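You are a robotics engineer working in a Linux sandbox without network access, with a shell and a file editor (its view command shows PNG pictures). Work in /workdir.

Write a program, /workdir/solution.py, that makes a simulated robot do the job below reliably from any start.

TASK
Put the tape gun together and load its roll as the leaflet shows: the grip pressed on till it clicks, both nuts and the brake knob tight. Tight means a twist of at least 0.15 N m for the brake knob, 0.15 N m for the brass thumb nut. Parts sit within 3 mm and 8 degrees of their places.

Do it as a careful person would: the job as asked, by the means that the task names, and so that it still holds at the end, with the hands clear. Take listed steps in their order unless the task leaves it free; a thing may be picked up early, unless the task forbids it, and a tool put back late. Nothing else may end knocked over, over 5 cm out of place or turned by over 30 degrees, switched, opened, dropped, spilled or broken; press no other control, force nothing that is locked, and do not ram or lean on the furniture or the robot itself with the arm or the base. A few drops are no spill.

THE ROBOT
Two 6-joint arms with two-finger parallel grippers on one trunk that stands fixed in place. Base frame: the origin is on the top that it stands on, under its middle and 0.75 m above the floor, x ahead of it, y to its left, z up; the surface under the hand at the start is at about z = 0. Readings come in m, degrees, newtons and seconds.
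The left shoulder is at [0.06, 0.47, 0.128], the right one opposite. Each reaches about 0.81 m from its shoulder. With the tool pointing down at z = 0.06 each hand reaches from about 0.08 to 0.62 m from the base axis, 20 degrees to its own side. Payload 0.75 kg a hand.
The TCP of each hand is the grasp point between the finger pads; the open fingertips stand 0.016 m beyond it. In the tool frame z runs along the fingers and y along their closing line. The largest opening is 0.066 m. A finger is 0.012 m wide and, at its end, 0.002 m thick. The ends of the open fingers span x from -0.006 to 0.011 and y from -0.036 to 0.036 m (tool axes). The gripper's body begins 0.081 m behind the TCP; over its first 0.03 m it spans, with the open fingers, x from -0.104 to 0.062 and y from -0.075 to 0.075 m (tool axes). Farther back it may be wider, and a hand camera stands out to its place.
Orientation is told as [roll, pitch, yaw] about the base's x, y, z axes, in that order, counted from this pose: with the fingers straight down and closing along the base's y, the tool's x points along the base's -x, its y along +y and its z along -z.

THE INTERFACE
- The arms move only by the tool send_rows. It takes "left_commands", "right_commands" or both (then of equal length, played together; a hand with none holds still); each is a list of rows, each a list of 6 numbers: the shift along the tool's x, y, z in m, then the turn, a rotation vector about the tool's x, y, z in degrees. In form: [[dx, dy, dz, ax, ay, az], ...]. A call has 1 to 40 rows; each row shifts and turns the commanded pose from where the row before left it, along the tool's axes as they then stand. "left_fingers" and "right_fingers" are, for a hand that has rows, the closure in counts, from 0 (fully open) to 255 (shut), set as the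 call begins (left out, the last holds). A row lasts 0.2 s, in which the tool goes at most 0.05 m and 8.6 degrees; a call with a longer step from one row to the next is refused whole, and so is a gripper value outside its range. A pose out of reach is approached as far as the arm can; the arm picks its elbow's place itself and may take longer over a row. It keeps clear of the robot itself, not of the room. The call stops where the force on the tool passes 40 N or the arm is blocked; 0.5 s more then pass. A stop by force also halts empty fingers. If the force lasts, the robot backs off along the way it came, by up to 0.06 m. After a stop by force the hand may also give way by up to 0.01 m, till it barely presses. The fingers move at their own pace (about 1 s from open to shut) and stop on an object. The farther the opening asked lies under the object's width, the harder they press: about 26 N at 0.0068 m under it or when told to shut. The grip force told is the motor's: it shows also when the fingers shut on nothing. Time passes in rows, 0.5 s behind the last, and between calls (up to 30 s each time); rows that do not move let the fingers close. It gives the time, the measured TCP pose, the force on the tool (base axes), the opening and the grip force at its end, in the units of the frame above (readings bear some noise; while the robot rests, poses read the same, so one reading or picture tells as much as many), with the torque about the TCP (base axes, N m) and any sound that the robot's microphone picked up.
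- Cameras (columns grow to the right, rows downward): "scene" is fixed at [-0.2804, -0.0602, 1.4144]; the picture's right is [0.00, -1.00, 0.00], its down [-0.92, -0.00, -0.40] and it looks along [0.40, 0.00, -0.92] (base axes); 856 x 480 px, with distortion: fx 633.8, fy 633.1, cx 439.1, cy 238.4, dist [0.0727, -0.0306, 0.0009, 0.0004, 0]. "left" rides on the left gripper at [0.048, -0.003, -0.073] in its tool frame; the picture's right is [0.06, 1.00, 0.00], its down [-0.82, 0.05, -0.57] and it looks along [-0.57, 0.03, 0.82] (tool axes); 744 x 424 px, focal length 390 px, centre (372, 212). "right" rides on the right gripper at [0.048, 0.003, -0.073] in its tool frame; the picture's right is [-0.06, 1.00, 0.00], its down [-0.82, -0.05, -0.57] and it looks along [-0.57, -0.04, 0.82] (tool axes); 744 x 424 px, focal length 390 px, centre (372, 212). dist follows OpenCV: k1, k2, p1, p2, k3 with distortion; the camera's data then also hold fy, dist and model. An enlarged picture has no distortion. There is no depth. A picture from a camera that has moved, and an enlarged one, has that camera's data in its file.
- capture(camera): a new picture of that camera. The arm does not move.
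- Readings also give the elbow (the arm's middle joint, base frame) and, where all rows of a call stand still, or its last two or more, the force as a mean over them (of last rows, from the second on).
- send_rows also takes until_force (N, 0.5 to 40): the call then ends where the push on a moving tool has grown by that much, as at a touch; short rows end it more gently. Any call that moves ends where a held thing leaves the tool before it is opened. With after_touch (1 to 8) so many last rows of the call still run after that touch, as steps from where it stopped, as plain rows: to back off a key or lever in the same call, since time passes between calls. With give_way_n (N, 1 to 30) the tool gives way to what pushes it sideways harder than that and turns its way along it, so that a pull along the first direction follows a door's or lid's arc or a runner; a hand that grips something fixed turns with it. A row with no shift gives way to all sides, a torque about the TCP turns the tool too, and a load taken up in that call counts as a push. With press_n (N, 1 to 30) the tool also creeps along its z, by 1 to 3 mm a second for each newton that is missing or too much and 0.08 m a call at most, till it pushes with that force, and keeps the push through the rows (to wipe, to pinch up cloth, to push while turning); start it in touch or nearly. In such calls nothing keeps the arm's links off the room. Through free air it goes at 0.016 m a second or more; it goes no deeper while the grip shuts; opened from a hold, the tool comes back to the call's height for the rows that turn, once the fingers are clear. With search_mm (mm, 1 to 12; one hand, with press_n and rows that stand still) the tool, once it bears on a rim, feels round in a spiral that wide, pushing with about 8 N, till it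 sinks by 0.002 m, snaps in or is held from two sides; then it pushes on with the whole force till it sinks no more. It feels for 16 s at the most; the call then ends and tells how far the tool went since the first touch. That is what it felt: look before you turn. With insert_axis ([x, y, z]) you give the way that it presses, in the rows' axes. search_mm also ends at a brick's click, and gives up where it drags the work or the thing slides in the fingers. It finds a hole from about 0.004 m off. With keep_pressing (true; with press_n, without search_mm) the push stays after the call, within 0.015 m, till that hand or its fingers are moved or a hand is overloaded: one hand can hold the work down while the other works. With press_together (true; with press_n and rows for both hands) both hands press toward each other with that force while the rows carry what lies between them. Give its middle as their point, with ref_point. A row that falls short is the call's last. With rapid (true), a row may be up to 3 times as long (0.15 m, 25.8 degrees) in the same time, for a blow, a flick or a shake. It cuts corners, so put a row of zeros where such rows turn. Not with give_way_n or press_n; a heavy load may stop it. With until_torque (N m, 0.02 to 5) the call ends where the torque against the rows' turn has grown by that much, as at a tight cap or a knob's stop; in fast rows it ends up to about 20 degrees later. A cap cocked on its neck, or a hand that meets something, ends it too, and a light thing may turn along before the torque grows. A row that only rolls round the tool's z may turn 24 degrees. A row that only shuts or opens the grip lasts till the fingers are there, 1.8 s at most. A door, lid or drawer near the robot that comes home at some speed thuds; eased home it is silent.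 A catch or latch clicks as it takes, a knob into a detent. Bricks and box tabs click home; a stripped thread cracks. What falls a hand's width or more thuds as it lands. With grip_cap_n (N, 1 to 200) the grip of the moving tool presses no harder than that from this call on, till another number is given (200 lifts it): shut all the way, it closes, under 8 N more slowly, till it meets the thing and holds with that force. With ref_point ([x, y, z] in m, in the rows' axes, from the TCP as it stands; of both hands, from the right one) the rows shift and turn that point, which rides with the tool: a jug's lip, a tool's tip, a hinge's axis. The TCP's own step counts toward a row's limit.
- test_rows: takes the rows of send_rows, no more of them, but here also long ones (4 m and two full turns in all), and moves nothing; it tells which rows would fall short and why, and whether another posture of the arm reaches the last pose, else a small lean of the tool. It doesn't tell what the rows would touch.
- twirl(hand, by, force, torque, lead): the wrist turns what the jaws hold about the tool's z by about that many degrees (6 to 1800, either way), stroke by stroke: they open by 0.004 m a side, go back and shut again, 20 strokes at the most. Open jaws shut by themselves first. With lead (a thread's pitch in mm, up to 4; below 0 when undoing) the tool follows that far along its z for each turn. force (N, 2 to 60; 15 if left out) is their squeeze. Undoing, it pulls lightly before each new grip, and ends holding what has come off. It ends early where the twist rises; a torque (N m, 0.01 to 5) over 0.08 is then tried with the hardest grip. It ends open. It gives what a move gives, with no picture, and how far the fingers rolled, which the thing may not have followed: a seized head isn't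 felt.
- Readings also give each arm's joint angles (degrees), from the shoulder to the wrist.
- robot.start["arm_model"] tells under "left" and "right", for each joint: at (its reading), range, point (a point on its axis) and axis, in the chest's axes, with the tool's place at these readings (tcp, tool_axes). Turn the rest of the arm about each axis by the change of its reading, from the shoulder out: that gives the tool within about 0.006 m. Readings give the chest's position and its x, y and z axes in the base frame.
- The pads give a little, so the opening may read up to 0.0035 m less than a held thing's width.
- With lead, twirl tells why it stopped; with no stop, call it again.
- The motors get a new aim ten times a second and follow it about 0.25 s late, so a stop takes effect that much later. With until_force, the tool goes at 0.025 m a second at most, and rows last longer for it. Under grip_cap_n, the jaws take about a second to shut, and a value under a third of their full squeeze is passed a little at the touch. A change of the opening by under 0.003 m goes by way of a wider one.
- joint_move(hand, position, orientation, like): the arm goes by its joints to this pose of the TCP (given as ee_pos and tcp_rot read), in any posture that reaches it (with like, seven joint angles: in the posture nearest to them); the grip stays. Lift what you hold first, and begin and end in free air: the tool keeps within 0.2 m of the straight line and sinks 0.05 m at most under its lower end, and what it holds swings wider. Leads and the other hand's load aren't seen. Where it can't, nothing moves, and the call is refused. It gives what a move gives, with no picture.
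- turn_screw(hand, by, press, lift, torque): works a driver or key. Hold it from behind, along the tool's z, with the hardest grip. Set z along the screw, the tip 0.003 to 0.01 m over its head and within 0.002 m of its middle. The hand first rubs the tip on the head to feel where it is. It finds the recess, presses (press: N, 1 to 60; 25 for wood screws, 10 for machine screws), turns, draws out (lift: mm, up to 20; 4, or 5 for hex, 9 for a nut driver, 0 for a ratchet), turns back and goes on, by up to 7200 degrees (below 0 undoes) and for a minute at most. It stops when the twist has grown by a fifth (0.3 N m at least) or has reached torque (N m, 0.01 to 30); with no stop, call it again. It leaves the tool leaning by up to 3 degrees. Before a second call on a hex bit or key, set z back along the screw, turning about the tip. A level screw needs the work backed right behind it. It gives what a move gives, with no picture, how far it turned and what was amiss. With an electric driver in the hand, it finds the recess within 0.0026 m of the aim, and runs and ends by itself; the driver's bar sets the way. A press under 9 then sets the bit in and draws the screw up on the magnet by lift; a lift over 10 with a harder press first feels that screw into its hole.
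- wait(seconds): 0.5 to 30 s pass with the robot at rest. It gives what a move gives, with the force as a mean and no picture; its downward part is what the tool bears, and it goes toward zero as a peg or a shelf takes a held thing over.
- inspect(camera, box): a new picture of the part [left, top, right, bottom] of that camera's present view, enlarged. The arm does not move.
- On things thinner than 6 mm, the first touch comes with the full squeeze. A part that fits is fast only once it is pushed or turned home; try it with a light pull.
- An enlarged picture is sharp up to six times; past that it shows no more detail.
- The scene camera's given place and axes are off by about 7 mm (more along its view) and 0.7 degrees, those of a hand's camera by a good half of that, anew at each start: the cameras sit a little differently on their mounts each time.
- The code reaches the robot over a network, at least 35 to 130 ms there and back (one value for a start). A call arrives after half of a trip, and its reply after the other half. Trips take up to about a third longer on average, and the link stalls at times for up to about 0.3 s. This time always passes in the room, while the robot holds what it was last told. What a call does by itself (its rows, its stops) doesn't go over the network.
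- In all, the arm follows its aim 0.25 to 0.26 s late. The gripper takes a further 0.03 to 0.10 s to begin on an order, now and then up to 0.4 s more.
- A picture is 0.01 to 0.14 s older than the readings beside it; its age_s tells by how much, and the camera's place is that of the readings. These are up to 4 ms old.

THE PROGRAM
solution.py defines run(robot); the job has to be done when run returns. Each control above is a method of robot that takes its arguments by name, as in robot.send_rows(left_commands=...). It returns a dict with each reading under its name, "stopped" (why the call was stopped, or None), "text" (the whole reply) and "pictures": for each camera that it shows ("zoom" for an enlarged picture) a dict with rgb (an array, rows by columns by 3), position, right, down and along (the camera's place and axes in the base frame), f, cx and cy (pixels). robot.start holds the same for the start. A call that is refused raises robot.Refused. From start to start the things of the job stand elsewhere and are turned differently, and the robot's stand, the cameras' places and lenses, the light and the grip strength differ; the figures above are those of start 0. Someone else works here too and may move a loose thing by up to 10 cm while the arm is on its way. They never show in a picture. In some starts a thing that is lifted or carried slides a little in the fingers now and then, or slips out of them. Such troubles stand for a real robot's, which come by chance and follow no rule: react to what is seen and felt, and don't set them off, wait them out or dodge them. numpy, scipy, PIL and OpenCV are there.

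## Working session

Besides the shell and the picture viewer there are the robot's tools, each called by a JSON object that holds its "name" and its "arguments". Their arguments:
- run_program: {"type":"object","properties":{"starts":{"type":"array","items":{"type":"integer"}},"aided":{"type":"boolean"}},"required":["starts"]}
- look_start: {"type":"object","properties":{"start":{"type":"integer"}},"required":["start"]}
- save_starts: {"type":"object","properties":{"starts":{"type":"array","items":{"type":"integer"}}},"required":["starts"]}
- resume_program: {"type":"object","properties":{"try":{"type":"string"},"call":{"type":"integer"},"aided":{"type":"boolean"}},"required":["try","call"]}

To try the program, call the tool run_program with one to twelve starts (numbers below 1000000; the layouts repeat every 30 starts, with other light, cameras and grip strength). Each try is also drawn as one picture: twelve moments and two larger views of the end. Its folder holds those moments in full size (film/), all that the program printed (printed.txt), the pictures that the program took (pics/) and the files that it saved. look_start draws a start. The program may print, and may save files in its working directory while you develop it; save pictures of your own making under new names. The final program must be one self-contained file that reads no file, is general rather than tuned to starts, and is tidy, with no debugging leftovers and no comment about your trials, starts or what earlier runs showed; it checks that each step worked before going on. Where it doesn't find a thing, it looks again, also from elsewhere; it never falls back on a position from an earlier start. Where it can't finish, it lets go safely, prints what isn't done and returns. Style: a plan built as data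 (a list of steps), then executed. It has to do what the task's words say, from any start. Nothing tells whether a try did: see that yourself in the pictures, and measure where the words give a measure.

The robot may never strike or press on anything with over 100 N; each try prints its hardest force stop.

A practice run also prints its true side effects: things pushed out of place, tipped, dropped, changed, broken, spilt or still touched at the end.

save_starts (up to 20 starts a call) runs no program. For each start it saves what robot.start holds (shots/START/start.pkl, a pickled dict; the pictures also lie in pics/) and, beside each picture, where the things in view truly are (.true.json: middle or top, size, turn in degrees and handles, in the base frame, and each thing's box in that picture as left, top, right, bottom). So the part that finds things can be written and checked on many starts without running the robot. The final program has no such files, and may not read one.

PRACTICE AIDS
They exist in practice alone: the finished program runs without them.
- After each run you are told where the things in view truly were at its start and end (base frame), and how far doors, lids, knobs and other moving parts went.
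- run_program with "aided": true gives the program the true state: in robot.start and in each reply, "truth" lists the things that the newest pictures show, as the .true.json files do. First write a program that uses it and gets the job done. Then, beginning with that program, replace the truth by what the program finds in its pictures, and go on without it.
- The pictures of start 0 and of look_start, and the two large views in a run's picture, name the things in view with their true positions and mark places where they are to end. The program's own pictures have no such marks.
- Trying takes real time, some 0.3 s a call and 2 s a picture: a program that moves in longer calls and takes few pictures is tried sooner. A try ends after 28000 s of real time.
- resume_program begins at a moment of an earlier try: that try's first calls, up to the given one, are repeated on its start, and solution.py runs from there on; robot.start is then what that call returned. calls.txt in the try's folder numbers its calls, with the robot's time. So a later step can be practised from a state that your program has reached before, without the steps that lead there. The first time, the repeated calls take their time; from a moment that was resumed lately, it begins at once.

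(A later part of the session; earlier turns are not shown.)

```bash
cd /workdir && cp -r dev/src dev/src_v6 && cat dev/src/c_world.py dev/src/f_plan.py
```

```text
# ------------------------------------------------------------------ sight

BENCH_END = 0.48       # beyond this stand the leaflet, with its drawings of the parts, and boxes
BOARD_TOP = 0.008      # the parts are laid out on grey boards; the bench is yellow


class View:
    """A picture of a hand's camera with the readings that go with it."""

    def __init__(self, hand, picture, opening):
        self.hand, self.opening = hand, opening
        self.image = picture["rgb"].astype(np.float32)
        self.image *= 80 / max(np.percentile(self.image[::4, ::4].mean(2), 75), 10)
        self.focus, self.centre = picture["f"], np.array([picture["cx"], picture["cy"]])
        u, _, v = np.linalg.svd(np.c_[picture["right"], picture["down"], picture["along"]])
        self.read_camera = pose(u @ v, picture["position"])
        self.fingers = [Finger(side, opening) for side in (-1, 1)]
        self.slopes = {}

    def pixels(self, points):
        return points[..., :2] / np.maximum(points[..., 2:], 1e-3) * self.focus + self.centre

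    def holds(self, pixels, border=4):
        height, width = self.image.shape[:2]
        u, v = pixels[..., 0], pixels[..., 1]
        return (u > border) & (u < width - border) & (v > border) & (v < height - border)

    def project(self, relative, rows):
        """Edge samples in the camera's axes, their pixels and their outward normals in the picture."""
        points = moved(relative, rows[:, :3])
        pixels = self.pixels(points)
        along = self.pixels(points + 0.1 * MM * rows[:, 3:6] @ relative[:3, :3].T) - pixels
        along /= np.linalg.norm(along, axis=1, keepdims=True) + 1e-12
        return points, pixels, np.c_[-along[:, 1], along[:, 0]]

    def colours(self, pixels, image=None):
        return cv2.remap(self.image if image is None else image, (pixels - 0.5).astype(np.float32), None,
                         cv2.INTER_LINEAR, borderMode=cv2.BORDER_REPLICATE)

    def painted(self, back, paint, spots):
        """At which of these spots a shape with this paint may stand."""
        ring = np.c_[circle(paint.radius, corners=6), np.full(6, paint.z)] * MM
        pixels = self.pixels(moved(back, spots[:, None] + ring))
        matching = [(paint.matches(self.colours(some)) & self.holds(some)).sum(1) >= 3
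                    for some in np.array_split(pixels, len(pixels) // 20000 + 1) if len(some)]
        return np.concatenate(matching + [np.zeros(0, bool)])

    def support(self, relative, rows, shifts, blur):
        """How well the edges agree with the picture at each of these shifts in the camera's axes."""
        if blur not in self.slopes:
            soft = cv2.GaussianBlur(self.image, None, blur)
            self.slopes[blur] = [cv2.Sobel(soft, cv2.CV_32F, 1 - k, k) * blur / 3 for k in (0, 1)]
        points, _, normals = self.project(relative, rows)
        pixels = self.pixels(points.astype(np.float32) + shifts[:, None].astype(np.float32))
        sideways, downward = (self.colours(pixels, slope) for slope in self.slopes[blur])
        inward = -sideways * normals[:, :1] - downward * normals[:, 1:]
        along = np.square(sideways * normals[:, 1:] - downward * normals[:, :1]).sum(2)
        tinted, across = (inward * rows[:, 6:9]).sum(2), np.square(inward).sum(2)
        signed = np.where(rows[:, 6:9].any(1), np.clip(tinted * np.abs(tinted) * 2, -across, across), across)
        evidence = (signed - along) / (across + along + 30) * self.holds(pixels)
        return evidence @ rows[:, 9] / (rows[:, 9].sum() + 5)

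    def find_edges(self, pixels, normals, tints, reach):
        """How far along each normal the likeliest edge lies; nan where there is none."""
        if not len(pixels):
            return np.zeros(0)
        coils = (tints == STEEL).all(1, keepdims=True)
        reach = max(reach, 5) if coils.any() else reach
        steps = np.arange(-reach - 2, reach + 2.01, 0.5)
        profile = 0
        for aside in (-1.2, 0, 1.2):
            grid = pixels[:, None] + aside * normals[:, None, ::-1] * (-1, 1) + steps[:, None] * normals[:, None]
            profile = profile + self.colours(grid) / 3
        change = (profile[:, :-4] + profile[:, 1:-3] - profile[:, 3:-1] - profile[:, 4:]) / 3
        strength = np.where(tints.any(1)[:, None] & ~coils, np.einsum("nsc,nc->ns", change, tints),
                            np.linalg.norm(change, axis=2))
        before, here, after, steps = strength[:, :-2], strength[:, 1:-1], strength[:, 2:], steps[3:-3]
        peaks = (here >= before) & (here > after) & (here > np.where(coils, 6.5, 3))
        nearness = np.exp(-0.5 * (steps / (0.8 * reach)) ** 2)
        score = peaks * np.where(coils, np.exp(steps), np.sqrt(np.abs(here)) * nearness)
        best = np.arange(len(pixels)), score.argmax(1)
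        finer = 0.25 * (before - after)[best] / np.minimum((before - 2 * here + after)[best], -1e-6)
        return np.where(score[best] > 0, steps[best[1]] + finer, np.nan)


@dataclass
class Fit:
    """The filter's state after a picture, and for each thing how many edges are in sight and how many agree."""
    mean: np.ndarray
    spread: np.ndarray
    visible: dict
    agreeing: dict

    def shows(self, name, share, least=15):
        return self.agreeing[name] >= max(share * self.visible[name], least)

    def share(self):
        return sum(self.agreeing.values()) / max(sum(self.visible.values()), 1)

    def merit(self):
        return self.share() * sum(self.agreeing.values())


def sigmas(across, up, tilt, turn):
    """Standard deviations of a pose, from mm and degrees."""
    return np.array([across * MM, across * MM, up * MM, tilt * DEG, tilt * DEG, turn * DEG])


def resting(name):
    """How little is known of a thing that has just been spotted. The frame lies on the bench; the
    spring is too small to tell its distance by, so it is taken to stand on what lies round it."""
    if name == "frame":
        return sigmas(30, 0.05, 0.03, 5)
    return sigmas(8, 0.8 if part_of(name) == "spring" else 6, 0.5, 8 if shape_of(name).period else 0.01)


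class World:
    """Where things are, and how the arms and cameras differ from their readings."""

    def __init__(self):
        self.mean, self.spread = np.zeros(0), np.zeros((0, 0))
        self.slots, self.things, self.read_tool, self.given_mount = {}, {}, {}, {}

    def unknown(self, name, deviations):
        """Starts these entries of the state afresh."""
        if name not in self.slots:
            self.slots[name] = np.arange(len(deviations)) + len(self.mean)
            self.mean = np.pad(self.mean, (0, len(deviations)))
            self.spread = np.pad(self.spread, (0, len(deviations)))
        slot = self.slots[name]
        self.mean[slot] = self.spread[slot, :] = self.spread[:, slot] = 0
        self.loosen(name, deviations)

    def loosen(self, name, deviations):
        self.spread[self.slots[name], self.slots[name]] += np.square(deviations)

    def add_arm(self, hand, read_tool, view):
        self.read_tool[hand] = read_tool
        self.given_mount[hand] = inverse(read_tool) @ view.read_camera
        self.unknown((hand, "joints"), np.array([1.5, 1.5, 1.5, 3.5, 3, 3, 1.5]) * DEG)
        self.unknown((hand, "mount"), sigmas(4, 6, 0.5, 0.5))
        self.unknown((hand, "shake"), sigmas(0.15, 0.2, 0.04, 0.04))

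    def put(self, name, parent, base, deviations):
        """A thing is now at 'base' in its parent: a hand, another thing or, with None, the room."""
        self.things[name] = parent, base
        self.unknown(name, deviations)

    def parent(self, name):
        return self.things[name][0]

    def joint_errors(self, hand, q, mean):
        errors = mean[self.slots[hand, "joints"]]
        return errors[:6] + np.array([0, errors[6] * np.sin(q[1]), 0, 0, 0, 0])

    def tool(self, hand, mean=None):
        mean = self.mean if mean is None else mean
        q = joints_for(hand, self.read_tool[hand])
        true = forward(hand, q + self.joint_errors(hand, q, mean))
        return true @ inverse(forward(hand, q)) @ self.read_tool[hand] @ motion(mean[self.slots[hand, "shake"]])

    def reading_for(self, hand, tool):
        """What the readings say when the tool truly has this pose."""
        q = joints_for(hand, tool)
        return forward(hand, q - self.joint_errors(hand, q, self.mean))

    def mount(self, hand, mean):
        return self.given_mount[hand] @ motion(mean[self.slots[hand, "mount"]])

    def camera(self, hand, mean=None):
        mean = self.mean if mean is None else mean
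        return self.tool(hand, mean) @ self.mount(hand, mean)

    def local(self, name, mean=None):
        return self.things[name][1] @ motion((self.mean if mean is None else mean)[self.slots[name]])

    def place(self, name, mean=None):
        if name is None:
            return np.eye(4)
        if name in HANDS:
            return self.tool(name, mean)
        return self.place(self.parent(name), mean) @ self.local(name, mean)

    def attend(self, view):
        """Takes over the arm's readings from a picture."""
        self.read_tool[view.hand] = view.read_camera @ inverse(self.given_mount[view.hand])
        self.unknown((view.hand, "shake"), sigmas(0.15, 0.2, 0.04, 0.04))
        self.loosen((view.hand, "joints"), np.full(7, 0.01 * DEG))

    def behind_fingers(self, view, points, mean):
        """Which points, in the camera's axes, the fingers hide."""
        mount = self.mount(view.hand, mean)
        solids = [planes for finger in view.fingers for planes in (finger.planes, finger.root)]
        return blocked(solids, mount[:3, 3], moved(mount, points), 0.8 * MM, 0.8 * MM)

    def visible_edges(self, view, name, mean):
        camera = self.camera(view.hand, mean)
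        relative = inverse(camera) @ self.place(name, mean)
        if name in HANDS:
            rows = np.vstack([finger.rows for finger in view.fingers])
            return rows[view.holds(view.project(relative, rows)[1])]
        rows = shape_of(name).edges(inverse(relative)[:3, 3])
        points = moved(relative, rows[:, :3])
        seen = view.holds(view.pixels(points)) & ~self.behind_fingers(view, points, mean)
        for other in self.things:
            back = inverse(self.place(other, mean)) @ camera
            wider, higher = (-0.5 * MM, -0.3 * MM) if other == name else (1.0 * MM, -0.4 * MM)
            seen[seen] = ~blocked(shape_of(other).solids, back[:3, 3], moved(back, points[seen]), wider, higher)
        return rows[seen]

    def sensitivities(self, hand, names, mean):
        """How each thing moves before the camera (shift, turn) with each entry of the state."""
        def relatives(state):
            back = inverse(self.camera(hand, state))
            return [back @ self.place(name, state) for name in names]

        blocks = {(hand, "joints"), (hand, "mount"), (hand, "shake")}
        for name in names:
            while name in self.things:
                blocks.add(name)
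                name = self.parent(name)
        undo = [inverse(matrix) for matrix in relatives(mean)]
        result = np.zeros((len(names), 6, len(mean)))
        for entry in np.concatenate([self.slots[block] for block in blocks]):
            state = mean.copy()
            state[entry] += 1e-5
            for k, matrix in enumerate(relatives(state)):
                step = matrix @ undo[k]
                result[k, :, entry] = np.r_[step[:3, 3], step[2, 1], step[0, 2], step[1, 0]] / 1e-5
        return result

    def fit(self, view, names, reach=6, start=None):
        """Moves the state till the outlines of these things (a hand's name: its fingers) lie on the edges."""
        root = np.linalg.cholesky(self.spread + 1e-14 * np.eye(len(self.mean)))
        mean = self.mean.copy() if start is None else start.copy()
        for reach in [*np.geomspace(reach, 2.5, round(2 * np.log(reach))), 2.5]:
            targets, slopes = [], self.sensitivities(view.hand, names, mean) @ root
            back = inverse(self.camera(view.hand, mean))
            for name in names:
                rows = self.visible_edges(view, name, mean)
                _, pixels, normals = view.project(back @ self.place(name, mean), rows)
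                found = view.find_edges(pixels, normals, rows[:, 6:9], max(reach, 3.5 * rows[:, 10].any()))
                targets.append((rows, normals, (pixels * normals).sum(1) + found))
            for _ in range(3):
                white = np.linalg.solve(root, mean - self.mean)
                matrix, pull, misses = np.eye(len(mean)), white.copy(), []
                back = inverse(self.camera(view.hand, mean))
                for name, slope, (rows, normals, goal) in zip(names, slopes, targets):
                    points = moved(back @ self.place(name, mean), rows[:, :3])
                    miss = np.nan_to_num((view.pixels(points) * normals).sum(1) - goal, nan=1e3)
                    slack = rows[:, 10] * view.focus / points[:, 2]
                    misses.append(np.abs(miss) - slack)
                    push = np.c_[normals, -(normals * points[:, :2]).sum(1) / points[:, 2]] * view.focus / points[:, 2:]
                    push = np.c_[push, np.cross(points, push)]
                    weight = rows[:, 9] * np.isfinite(goal) / (1 + (miss / np.hypot(max(0.7, reach / 4), slack)) ** 2)
                    matrix += slope.T @ (push.T @ (push * weight[:, None])) @ slope
                    pull += slope.T @ (push.T @ (weight * miss))
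                mean = mean - root @ np.linalg.solve(matrix, pull)
        visible = {name: rows[:, 9].sum() for name, (rows, _, _) in zip(names, targets)}
        agreeing = {name: rows[miss < 1.2, 9].sum() for name, miss, (rows, _, _) in zip(names, misses, targets)}
        return Fit(mean, root @ np.linalg.solve(matrix, root.T), visible, agreeing)

    def accept(self, view, fit, share):
        """Takes in a fit, without those things that disagree with it. Returns the names of all that show."""
        while True:
            shown = [name for name in fit.visible if fit.shows(name, share)]
            kept = [name for name in fit.visible if name in shown or fit.shows(name, 0.8, 5)]
            if not shown:
                return shown
            if len(kept) == len(fit.visible):
                self.mean, self.spread = fit.mean, fit.spread
                return shown
            fit = self.fit(view, kept, 3, fit.mean)

    def track(self, view, names, reach=6, share=0.5):
        """Looks for these things where they are expected."""
        return self.accept(view, self.fit(view, names, reach), share)

    def follow(self, view, names, slide):
        """Tracks these things; if they agree badly, the first may have slid by about these deviations."""
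        fit = self.fit(view, names, 8)
        if fit.share() < 0.8 and sum(fit.visible.values()) >= 15:
            self.loosen(names[0], slide)
            steps = np.eye(len(self.mean))[self.slots[names[0]]] * slide[:, None]
            starts = [self.mean] + [self.mean + sign * step for step in steps if step.any() for sign in (1, -1, -2)]
            other = max((self.fit(view, names, 10, start) for start in starts), key=Fit.merit)
            fit = other if other.merit() > 1.2 * fit.merit() and other.share() > 0.7 else fit
        return self.accept(view, fit, 0.5) if fit.share() > 0.55 else []

    def find(self, view, names, anchor, span, turn):
        """Seeks the first of these things, by the look of one that is fixed to it, within span and turn."""
        link = inverse(self.place(anchor)) @ self.place(names[0])
        fits = [self.fit(view, names, 10, self.state_with(names[0], levelled(place @ link)))
                for place in self.candidates(view, anchor, levelled(self.place(anchor)), span, turn)]
        fits = [fit for fit in fits if fit.share() > 0.6 and fit.shows(anchor, 0.6)]
        return self.accept(view, max(fits, key=Fit.merit), 0.5) if fits else []

    def discover(self, view, names, around, span, turn=np.pi):
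        """Looks afresh, near a place, for a loose thing with one of these names. Returns the one that fits best."""
        best = 0, None, self
        for name in names:
            known = [around] if name in self.things and span < 0.05 else []
            for place in self.candidates(view, name, around, span, turn) + known:
                trial = copy.deepcopy(self)
                trial.things = {other: entry for other, entry in trial.things.items() if other not in names}
                base = at_height(place, self.ground(view, place)) if part_of(name) == "spring" else place
                trial.put(name, None, base, resting(name))
                fit = trial.fit(view, [name], 8, trial.state_with(name, place))
                trial.mean, trial.spread = fit.mean, fit.spread
                if fit.shows(name, 0.7, 26) and fit.share() > best[0] + 0.02 and not trial.taken(view, name):
                    best = fit.share(), name, trial
        vars(self).update(vars(best[2]))
        return best[1]

    def ground(self, view, place):
        """The height of what a small thing stands on, told by the colour round it."""
        points = moved(inverse(self.camera(view.hand)) @ place, np.c_[circle(12 * MM, corners=24), np.zeros(24)])
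        red, _, blue = np.median(view.colours(view.pixels(points)[None])[0], axis=0)
        return 0.0 if blue < 0.5 * red else BOARD_TOP

    def taken(self, view, name):
        """Whether a part's top is seen just where that of another is known to be."""
        back = inverse(self.camera(view.hand))
        tops = {other: (back @ self.place(other) @ shift(z=shape_of(other).height))[:3, 3] for other in self.things}
        ray = tops.pop(name)
        return any(np.linalg.norm(np.cross(ray, top)) < 8 * MM * np.linalg.norm(ray)
                   for other, top in tops.items() if other != "frame")

    def coiled(self, view):
        """Whether the spring shows on the axle. It has no outline against the disc, but its top coil glitters."""
        back = inverse(self.camera(view.hand)) @ self.place("frame")
        ring = np.vstack([np.c_[circle(radius), np.full(48, SPRING_SEAT + 11)] for radius in (5, 5.7, 6.4)]) * MM
        ring = moved(back, ring[~blocked(shape_of("frame").solids, inverse(back)[:3, 3], ring, 1 * MM, 2 * MM)])
        pixels = view.pixels(ring)
        pixels = pixels[view.holds(pixels) & ~self.behind_fingers(view, ring, self.mean)]
        grey = view.colours(pixels[None])[0].mean(1) if len(pixels) > 40 else np.ones(1)
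        return grey.std() > 0.29 * grey.mean()

    def state_with(self, name, place):
        """The state in which this thing has that place in the room."""
        parent, base = self.things[name]
        change = inverse(self.place(parent) @ base) @ place
        state = self.mean.copy()
        state[self.slots[name]] = np.r_[change[:3, 3], rotation_vector(change)]
        return state

    def candidates(self, view, name, around, span, turn, most=4):
        """The places that best match the picture, within span and turn of an upright place."""
        shape = shape_of(name)
        grain = np.clip(shape.radius / 12, 1 * MM, 4 * MM)
        back = inverse(self.camera(view.hand))
        blur = max(0.7, round(0.7 * grain * view.focus / np.linalg.norm((back @ around)[:3, 3]), 1))
        line = np.arange(-span, span + grain / 2, grain)
        spots = around[:3, 3] + np.stack(np.meshgrid(line, line, [0]), -1).reshape(-1, 3)
        spots = spots[spots[:, 0] < BENCH_END]
        spots = spots[view.painted(back, shape.paint, spots)]
        reach = min(turn, shape.period / 2)
        turns = np.linspace(-reach, reach, 2 * int(np.ceil(reach * shape.radius / (2.2 * grain))) + 1)
        tiles = np.round((spots[:, :2] - around[:2, 3]) / 0.05) @ (1, 100)
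        found = []
        for tile in np.unique(tiles):
            some = spots[tiles == tile]
            for angle in turns + heading(around):
                guess = upright(some.mean(0), angle)
                rows = shape.edges(inverse(back @ guess)[:3, 3])
                rows = rows[::len(rows) // 90 + 1]
                rows = rows[~blocked(shape.solids, inverse(back @ guess)[:3, 3], rows[:, :3], -0.5 * MM, -0.3 * MM)]
                scores = view.support(back @ guess, rows, (some - guess[:3, 3]) @ back[:3, :3].T, blur)
                found.append((scores.max(), upright(some[scores.argmax()], angle)))
        best = []
        for score, place in sorted(found, key=lambda entry: -entry[0]):
            if score > 0.12 and all(np.linalg.norm((place - other)[:2]) > 0.4 or distance(place, other) > 3 * grain
                                    for other in best) and len(best) < most:
                best.append(place)
        return best


# ------------------------------------------------------------------- plan

@dataclass
class Step:
    title: str
    action: object
    subject: str


PLAN = [
    Step("measure the right arm's errors", Job.calibrate, "right"),
    Step("look over the right side", Job.survey, "right"),
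    Step("measure the left arm's errors", Job.calibrate, "left"),
    Step("look over the left side", Job.survey, "left"),
    Step("press the grip on", Job.fit, "grip"),
    Step("put the guide roller on", Job.fit, "guide roller"),
    Step("put the press roller on", Job.fit, "press roller"),
    Step("put the wiper on", Job.fit, "wiper"),
    Step("put the side bar on", Job.fit, "side bar"),
    Step("start the first nut", Job.fit, "first nut"),
    Step("tighten the first nut", Job.tighten, "first nut"),
    Step("start the second nut", Job.fit, "second nut"),
    Step("tighten the second nut", Job.tighten, "second nut"),
    Step("put the brake washer on", Job.fit, "washer"),
    Step("put the hub on", Job.fit, "hub"),
    Step("load the roll", Job.fit, "roll"),
    Step("put the retaining disc on", Job.fit, "disc"),
    Step("put the brake spring on", Job.fit, "spring"),
    Step("start the brake knob", Job.fit, "knob"),
    Step("tighten the brake knob", Job.tighten, "knob"),
    Step("look the tape gun over", Job.inspect, "left"),
]
TRIES = 8


def carry_out(job, step, troubles):
    """Tries a step till it works; tells whether it did."""
    for attempt in range(TRIES):
        try:
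            if attempt:
                job.recover()
            step.action(job, step.subject)
            return True
        except troubles as trouble:
            print(f"{step.title}: {trouble}")
    return False


def run(robot):
    job, troubles, remaining = Job(robot), (Trouble, robot.Refused), list(PLAN)
    while remaining and carry_out(job, remaining[0], troubles):
        remaining.pop(0)
    try:
        job.withdraw()
    except troubles as trouble:
        print(f"withdrawing the hands: {trouble}")
    print("Not done: " + "; ".join(step.title for step in remaining) if remaining else "The tape gun is together.")
```

```bash
cd /workdir && cat dev/src/d_arm.py dev/hooks.py
```

```text
# ----------------------------------------------------------------- motion

SAG = 0.024            # how far under its aim the tool may stay on the way up
STILL = [0.0] * 6
GIVE = np.array([0, 4, 2.5, 0, 0, 0]) * 1e-3           # how the joints yield to a light push, in radians for a N m
SHAKE = np.array([0.25, 0, -0.5, 0.6, 0.7, 0]) * DEG   # joint swings that just overcome the friction


class Arm:
    """Moves one soft arm. Goals are true poses of the tool; 'aim' is what the motors are told."""

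    def __init__(self, robot, world, hand, arms, sounds):
        self.robot, self.world, self.hand, self.arms, self.sounds = robot, world, hand, arms, sounds
        self.take(robot.start)
        self.lose_aim()
        world.add_arm(hand, self.read, View(hand, robot.start["pictures"][hand], self.opening))

    def take(self, reply):
        rotation = Rotation.from_euler("xyz", reply[f"{self.hand}_tcp_rot"], degrees=True).as_matrix()
        self.read = self.world.read_tool[self.hand] = pose(rotation, reply[f"{self.hand}_ee_pos"]) @ DOWN
        self.opening, self.reply = reply[f"{self.hand}_gripper_width"], reply

    def listen(self, reply):
        for line in reply.get("text", "").splitlines():
            if line.startswith("heard"):
                self.sounds += re.findall(r"\w+", line)
        return reply

    def lose_aim(self):
        self.aim, self.aim_known, self.unpressed = self.read, False, None

    def tool(self):
        return self.world.tool(self.hand)

    def view(self):
        picture = self.listen(self.robot.capture(camera=self.hand))["pictures"][self.hand]
        self.last_view = View(self.hand, picture, self.opening)
        self.world.attend(self.last_view)
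        return self.last_view

    def send(self, rows, opening=None, **options):
        """Plays rows and returns why they were stopped, if so; a stop leaves both arms aiming at where they are."""
        if opening is not None:
            options[f"{self.hand}_fingers"] = int(np.clip(round(255 * (1 - opening / FULL_OPENING)), 0, 255))
        reply = self.listen(self.robot.send_rows(**{f"{self.hand}_commands": rows}, **options))
        for arm in self.arms.values():
            arm.take(reply)
            if reply["stopped"] or (arm is self and "press_n" in options):
                arm.lose_aim()
        return reply["stopped"]

    def play(self, aims, stride=0.04, rest=1, opening=None):
        """Leads the aim through these poses."""
        rows = []
        for aim in aims:
            step = inverse(self.aim) @ aim
            count = int(max(np.linalg.norm(step[:3, 3]) / stride, np.linalg.norm(rotation_vector(step)) / (8 * DEG))) + 1
            start = self.aim
            for share in np.arange(1, count + 1) / count:
                following = between(start, aim, share)
                step, self.aim = inverse(self.aim) @ following, following
                rows.append(np.r_[step[:3, 3], rotation_vector(step) / DEG].tolist())
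        rows += [STILL] * rest
        for first in range(0, len(rows), 40):
            if self.send(rows[first:first + 40], opening):
                raise Trouble(f"the {self.hand} arm was stopped: {self.reply['stopped']}")

    def set_fingers(self, opening):
        self.send([STILL], opening)

    def reachable(self, aim):
        """The pose, lowered as far as the arm needs to get there."""
        for drop in np.arange(0, 0.1, 0.003):
            if within_reach(self.hand, shift(z=-drop) @ aim, elbow=22):
                return shift(z=-drop) @ aim
        raise Trouble(f"a place is out of the {self.hand} arm's reach")

    def travel(self, goal, floor, opening=None):
        """Goes up to the floor's height if under it, across, and down to the goal."""
        if self.tool()[2, 3] < floor - 4 * MM and distance(self.tool(), goal) > 5 * MM:
            self.lift(floor - self.tool()[2, 3], stride=0.03)
        start, end = self.aim, self.reachable(self.world.reading_for(self.hand, goal))
        first, last = joints_for(self.hand, start), joints_for(self.hand, end)
        count = int(max(distance(start, end) / 0.035, np.abs(last - first).max() / (7 * DEG))) + 1
        way = []
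        for share in np.linspace(0, 1, count + 1):
            aim = pose(forward(self.hand, first + share * (last - first))[:3, :3], between(start, end, share)[:3, 3])
            way.append(self.reachable(at_height(aim, max(aim[2, 3], floor + SAG))))
        self.play(way + [end], stride=0.045, rest=2, opening=opening)
        if not self.aim_known:
            angles = Rotation.from_matrix((end @ DOWN)[:3, :3]).as_euler("xyz", degrees=True)
            self.take(self.robot.joint_move(hand=self.hand, position=end[:3, 3].tolist(), orientation=angles.tolist(),
                                            like=self.reply[f"{self.hand}_joint angles"]))
            self.aim_known = True

    def miss(self, goal):
        """The shift and the turn, in the room's axes, that the tool lacks."""
        wanted = self.world.reading_for(self.hand, goal)
        return wanted[:3, 3] - self.read[:3, 3], rotation_vector(wanted @ inverse(self.read))

    def steered(self, goal, rise, gain=0.8):
        """The aim, raised by so much and corrected for what the tool lacks sideways and in its turn."""
        offset, turn = self.miss(goal)
        wanted = self.world.reading_for(self.hand, goal)
        aside = self.aim[:2, 3] + gain * offset[:2] - wanted[:2, 3]
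        aside *= min(1, 9 * MM / (np.linalg.norm(aside) + 1e-9))
        spin = rotation_vector(motion([0, 0, 0, *gain * turn * (np.abs(turn) > 0.3 * DEG)]) @ self.aim @ inverse(wanted))
        spin *= min(1, 4 * DEG / (np.linalg.norm(spin) + 1e-9))
        rotation = (motion([0, 0, 0, *spin]) @ wanted)[:3, :3]
        return self.reachable(pose(rotation, [*wanted[:2, 3] + aside, self.aim[2, 3] + rise]))

    def approach(self, goal, stride=0.02):
        """A short straight move that allows for how the tool has been trailing its aim."""
        self.play([self.steered(goal, self.miss(goal)[0][2], gain=1)], stride)

    def settle(self, goal, across=0.6 * MM, up=1.5 * MM, tries=8):
        """Creeps onto the goal."""
        for attempt in range(tries):
            offset, turn = self.miss(goal)
            if np.linalg.norm(offset[:2]) < across and abs(offset[2]) < up and np.linalg.norm(turn) < 0.8 * DEG:
                return
            if offset[2] < -up and self.bearing():
                return
            stuck = attempt > 0 and abs(offset[2]) > up
            aim = self.steered(goal, 0.6 * offset[2] + stuck * np.sign(offset[2]) * 1.5 * MM)
            self.shake(aim) if attempt else self.play([aim])

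    def shake(self, aim):
        """Ends on this aim after a fading shake, which frees the joints from their friction."""
        joints = joints_for(self.hand, aim)
        self.play([forward(self.hand, joints + swing * SHAKE) for swing in (1, -1, 0.75, -0.75, 0.5, -0.5, 0.25)] + [aim])

    def push(self):
        """How far the aim lies under the tool; each mm beyond the first few presses with about 0.4 N."""
        return self.read[2, 3] - self.aim[2, 3]

    def relax(self):
        """Takes back what the aim strains up or down against the joints' friction, lest a turn lets it loose."""
        strain = self.push() - np.clip(self.push(), -14 * MM, -4 * MM)
        if abs(strain) > 2 * MM:
            self.play([shift(z=strain) @ self.aim])

    def support(self):
        """The force with which something holds the tool up."""
        return self.reply[f"{self.hand}_ft_force"][2]

    def bearing(self):
        return self.support() > 6 or self.push() > 14 * MM

    def sink(self, goal, enough, step):
        """Goes down the goal's vertical till it is only so high above it or is held up; returns that height."""
        while True:
            height = -self.miss(goal)[0][2]
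            if height <= enough or self.bearing():
                return height
            self.play([self.steered(goal, -min(step, max(height - enough, 2 * MM)), gain=0.7)], stride=6 * MM)

    def bear_down(self, force):
        """Presses so hard on what the fingertips touch: straight down, so that it is not pushed aside."""
        joints = joints_for(self.hand, self.aim)
        heights = [(forward(self.hand, joints + step) @ shift(z=TIP_Z))[2, 3] for step in 1e-4 * np.eye(7, 6)]
        levers = (np.array(heights[:6]) - heights[6]) / 1e-4
        self.unpressed = self.aim
        for _ in range(2):
            joints = joints - max(0, force - self.support()) * levers * GIVE
            self.play([forward(self.hand, joints)], stride=5 * MM)

    def ease_off(self):
        """Takes back that push, if any, and reads the arm at rest."""
        if self.unpressed is not None:
            self.play([self.unpressed], stride=5 * MM)
            self.unpressed = None
        self.send([STILL] * 2)

    def wrist(self):
        return joints_for(self.hand, self.aim)[5]

    def roll(self, angle, stride=23 * DEG, **options):
        """Turns the tool about its own axis, clockwise from above, and returns how far it got."""
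        count, before, aim = int(abs(angle) / stride) + 1, joints_for(self.hand, self.read)[5], self.aim
        stopped = self.send([[0, 0, 0, 0, 0, angle / count / DEG]] * count + [STILL] * 2, **options)
        if not stopped:
            self.aim = aim @ about_z(angle)
            return angle
        if "torque" not in stopped:
            raise Trouble(f"the {self.hand} arm was stopped: {stopped}")
        angle = joints_for(self.hand, self.read)[5] - before
        self.play([aim @ about_z(angle)])
        return angle

    def twist(self):
        """The torque that resists a clockwise turn."""
        return self.reply[f"{self.hand}_wrist_torque"][2]

    def lift(self, height, stride=0.012):
        """Goes straight up by at least so much."""
        top = self.read[2, 3] + height
        for _ in range(3):
            self.play([self.reachable(at_height(self.aim, max(top + SAG, self.aim[2, 3] + top - self.read[2, 3])))],
                      stride)
            if self.read[2, 3] > top - 2 * MM:
                return



# ======== development harness
import pickle, os, time, traceback
np.set_printoptions(precision=1, suppress=True, linewidth=200)
TRUE = {'tape gun frame': ('frame', (-77, 54)), 'red grip shell': ('grip', (0, 0)), 'white guide roller': ('guide roller', (0, 0)), 'black press roller': ('press roller', (0, 0)), 'yellow tape wiper': ('wiper', (11, 0)), 'blue side bar': ('side bar', (5, -10)), 'brass thumb nut': ('nut', (0, 0)), 'green brake washer': ('washer', (0, 0)), 'orange roll hub': ('hub', (0, 0)), 'brown tape roll': ('roll', (0, 0)), 'white retaining disc': ('disc', (0, 0)), 'brake spring': ('spring', (0, 0)), 'brake knob': ('knob', (0, 0))}
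class Spy:
    def __init__(s, robot): s.r = robot; s.start = robot.start; s.Refused = robot.Refused; s.n = 0; s.t = 0; s.truth = None; s.log = open('log.txt', 'w', buffering=1); os.makedirs('ov', exist_ok=True)
    def __getattr__(s, name):
        def call(**k):
            s.n += 1; r = getattr(s.r, name)(**k); s.t = r.get('time', s.t)
            if name in ('capture', 'inspect'): s.truth = r.get('truth')
            if r.get('stopped') or 'heard' in r.get('text', '') or 'sound' in r.get('text', ''): note('  !', name, r.get('stopped'), [l for l in r['text'].split('\n') if 'heard' in l or 'sound' in l])
            return r
        return call
SPY = None
import re
def note(*a): _print(re.sub(r'(?<=\S)  +', ' ', ' '.join(map(str, [SPY.n, '%.0fs' % SPY.t, *a]))).replace('[ ', '[').replace(' ]', ']').replace("'", ''), file=SPY.log)
def truth_of(world, name):
    c = [t for t in SPY.truth or [] if t['name'] in TRUE and TRUE[t['name']][0] == kind_of(part_of(name))]
    if not c or name not in world.things: return ''
    P = world.place(name); t = min(c, key=lambda t: np.linalg.norm(np.array(t['centre'][:2]) - P[:2, 3])); o = TRUE[t['name']][1]
    T = upright((*t['centre'][:2], t['foot_top_z'][0]), t['yaw'] * DEG) @ shift(o[0] * MM, o[1] * MM)
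    return f" est-true {(P[:3, 3] - T[:3, 3]) / MM} tilt est {lean(P) / DEG:.1f} true {t.get('tilt')} yaw {t['yaw']}"
def wrap(cls, name, after):
    f = getattr(cls, name)
    def g(self, *a, **k):
        r = f(self, *a, **k); after(self, r, *a, **k); return r
    setattr(cls, name, g)
LAST = {}
def keep_fit(self, r, view, names, *a, **k): LAST.update({n: '%.2f/%d' % (r.agreeing[n] / max(r.visible[n], 1), r.agreeing[n]) for n in names}); LAST['fits'] = LAST.get('fits', 0) + 1
wrap(World, 'fit', keep_fit)
def snap(self, view, names, label):
    names = [n for n in names if n in self.things or n in HANDS]
    cv2.imwrite(f'ov/{SPY.n:04d}_{label}.jpg', overlay(self, view, names, label=f'{SPY.n} {label}')[..., ::-1], [1, 88])
def record(world, view, names):
    with open('rec.pkl', 'ab') as f: pickle.dump((SPY.n, view.hand, view.opening, list(names), {k: v for k, v in vars(world).items() if k != 'spread'}, [t for t in SPY.truth or [] if t['name'] in TRUE]), f)
_accept = World.accept
def accept(self, view, fit, share):
    names = list(fit.visible); r = _accept(self, view, fit, share); record(self, view, r)
    note('  track', view.hand, 'fits', LAST.pop('fits', 0), ', '.join('%s%s %.2f/%d' % ('' if n in r else '~', n, fit.agreeing[n] / max(fit.visible[n], 1), fit.agreeing[n]) for n in names if fit.visible[n] >= 10 or n == names[0]))
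    for n in dict.fromkeys([names[0], names[-1]]):
        if n in self.things:
            L = self.local(n); note('      ', n, 'in', self.parent(n), L[:3, 3] / MM, 'tiltxy', L[:2, 2] / DEG, 'yaw %.1f' % (heading(L) / DEG), truth_of(self, n))
    snap(self, view, names + [n for n in self.things if self.parent(n) == view.hand and n not in names], 'track')
    return r
World.accept = accept
def after_find(self, r, view, names, *a, **k):
    name = r or names[0]; rivals = [LAST.pop(n, None) for n in names]
    if r: self.fit(view, [name], 3); record(self, view, [name])
    note('  discover', view.hand, name, bool(r), LAST.get(name) if r else rivals, self.place(name)[:3, 3] / MM if r else '', truth_of(self, name) if r else ''); LAST.pop('fits', 0)
    snap(self, view, [name], 'find_' + name.replace(' ', ''))
wrap(World, 'discover', after_find)
wrap(World, 'find', lambda self, r, *a, **k: r or note('  find FAILED'))
wrap(Arm, 'roll', lambda self, r, angle, *a, **k: note('  roll %.0f of %.0f wrist %.0f twist %.2f' % (r / DEG, angle / DEG, self.wrist() / DEG, self.twist()), 'F', np.array(self.reply[self.hand + '_ft_force']), 'w', round(self.opening / MM, 1)))
wrap(Job, 'snug_up', lambda self, r, name, friction: (note('SNUG', name, 'net %.2f friction %.2f' % (r, friction)), REPORT.append('%s twist %.2f' % (name, r))))
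wrap(Job, 'lower', lambda self, r, hand, name, seat: note('LOWERED', name, 'height %.1f' % (r / MM)))
wrap(Arm, 'shake', lambda self, r, aim: VERBOSE and note('  shake'))
REPORT = []
def arm_state(self, goal):
    o, t = self.miss(goal); return f"miss {o / MM} turn {t / DEG} push {self.push() / MM:.1f} aside {(self.aim - self.read)[:2, 3] / MM} w {self.opening / MM:.1f} F {np.array(self.reply[self.hand + '_ft_force'])}"
for _n in ('settle', 'sink', 'approach'): wrap(Arm, _n, lambda self, r, goal, *a, _n=_n, **k: note('  ' + _n, arm_state(self, goal)))
_steered = Arm.steered
def steered(self, goal, *a, **k):
    if VERBOSE: note('        .', arm_state(self, goal))
    return _steered(self, goal, *a, **k)
Arm.steered = steered
wrap(Arm, 'set_fingers', lambda self, r, w: note('  fingers', round(w / MM, 1), '->', round(self.opening / MM, 1), self.reply[self.hand + '_finger_force']))
wrap(Arm, 'lift', lambda self, r, h, *a, **k: note('  lift', round(h / MM), 'z', round(self.read[2, 3] / MM, 1), 'push', round(self.push() / MM, 1)))
wrap(Arm, 'travel', lambda self, r, goal, floor, *a: note('  travel', self.hand, goal[:3, 3] / MM, 'yaw %.0f floor %.0f' % (heading(goal) / DEG, floor / MM), 'miss', self.miss(goal)[0] / MM))
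def cal(self, r, hand): note('CAL', hand, np.round(self.world.mean[self.world.slots[hand, 'joints']] / DEG, 2).tolist(), np.round(self.world.mean[self.world.slots[hand, 'mount']] / sigmas(1, 1, 1, 1), 2).tolist())
wrap(Job, 'calibrate', cal)
def dump(job, label):
    pickle.dump((vars(job.world), {h: (a.aim, a.aim_known) for h, a in job.arms.items()}, {k: v for k, v in vars(job).items() if k not in ('robot', 'world', 'arms')}, SPY.n), open(f'state_{label}.pkl', 'wb'))
def restore(robot, path):
    w, aims, rest, n = pickle.load(open(path, 'rb')); job = Job.__new__(Job); job.world = World(); vars(job.world).update(w); job.sounds = ["snap"]; job.failed_grips = []; job.disturbed = set(); vars(job).update(rest); job.arms = {}; SPY.n = n
    reply = robot.wait(seconds=0.5)
    for h in HANDS:
        a = job.arms[h] = Arm.__new__(Arm); a.robot, a.world, a.hand, a.sounds, a.arms = robot, job.world, h, job.sounds, job.arms; a.take(reply); a.aim, a.aim_known = aims[h]; a.unpressed = None
    return job
_print = print
def print(*a): note('PRINT', *a); _print(SPY.n, *a)
def run(robot):
    global SPY
    SPY = robot = Spy(robot)
    try:
        job = restore(robot, RESUME) if RESUME else Job(robot)
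        if 'custom' in globals(): return custom(job)
        for k, step in enumerate(PLAN):
            if k in STEPS:
                dump(job, k); note('STEP', k, step.title)
                if not carry_out(job, step, (Trouble, robot.Refused)): print('GAVE UP at', k, step.title); break
        else: dump(job, max(STEPS) + 1); print('done, t %.0f' % SPY.t, *REPORT)
        cal(job, 0, 'left'); cal(job, 0, 'right')
        if WITHDRAW: job.withdraw()
    except Exception:
        note(traceback.format_exc()); _print(traceback.format_exc()[-700:])
wrap(Arm, 'bear_down', lambda self, r, f: note('HOLD', arm_state(self, self.world.place('frame') @ GRIP_END)))
```

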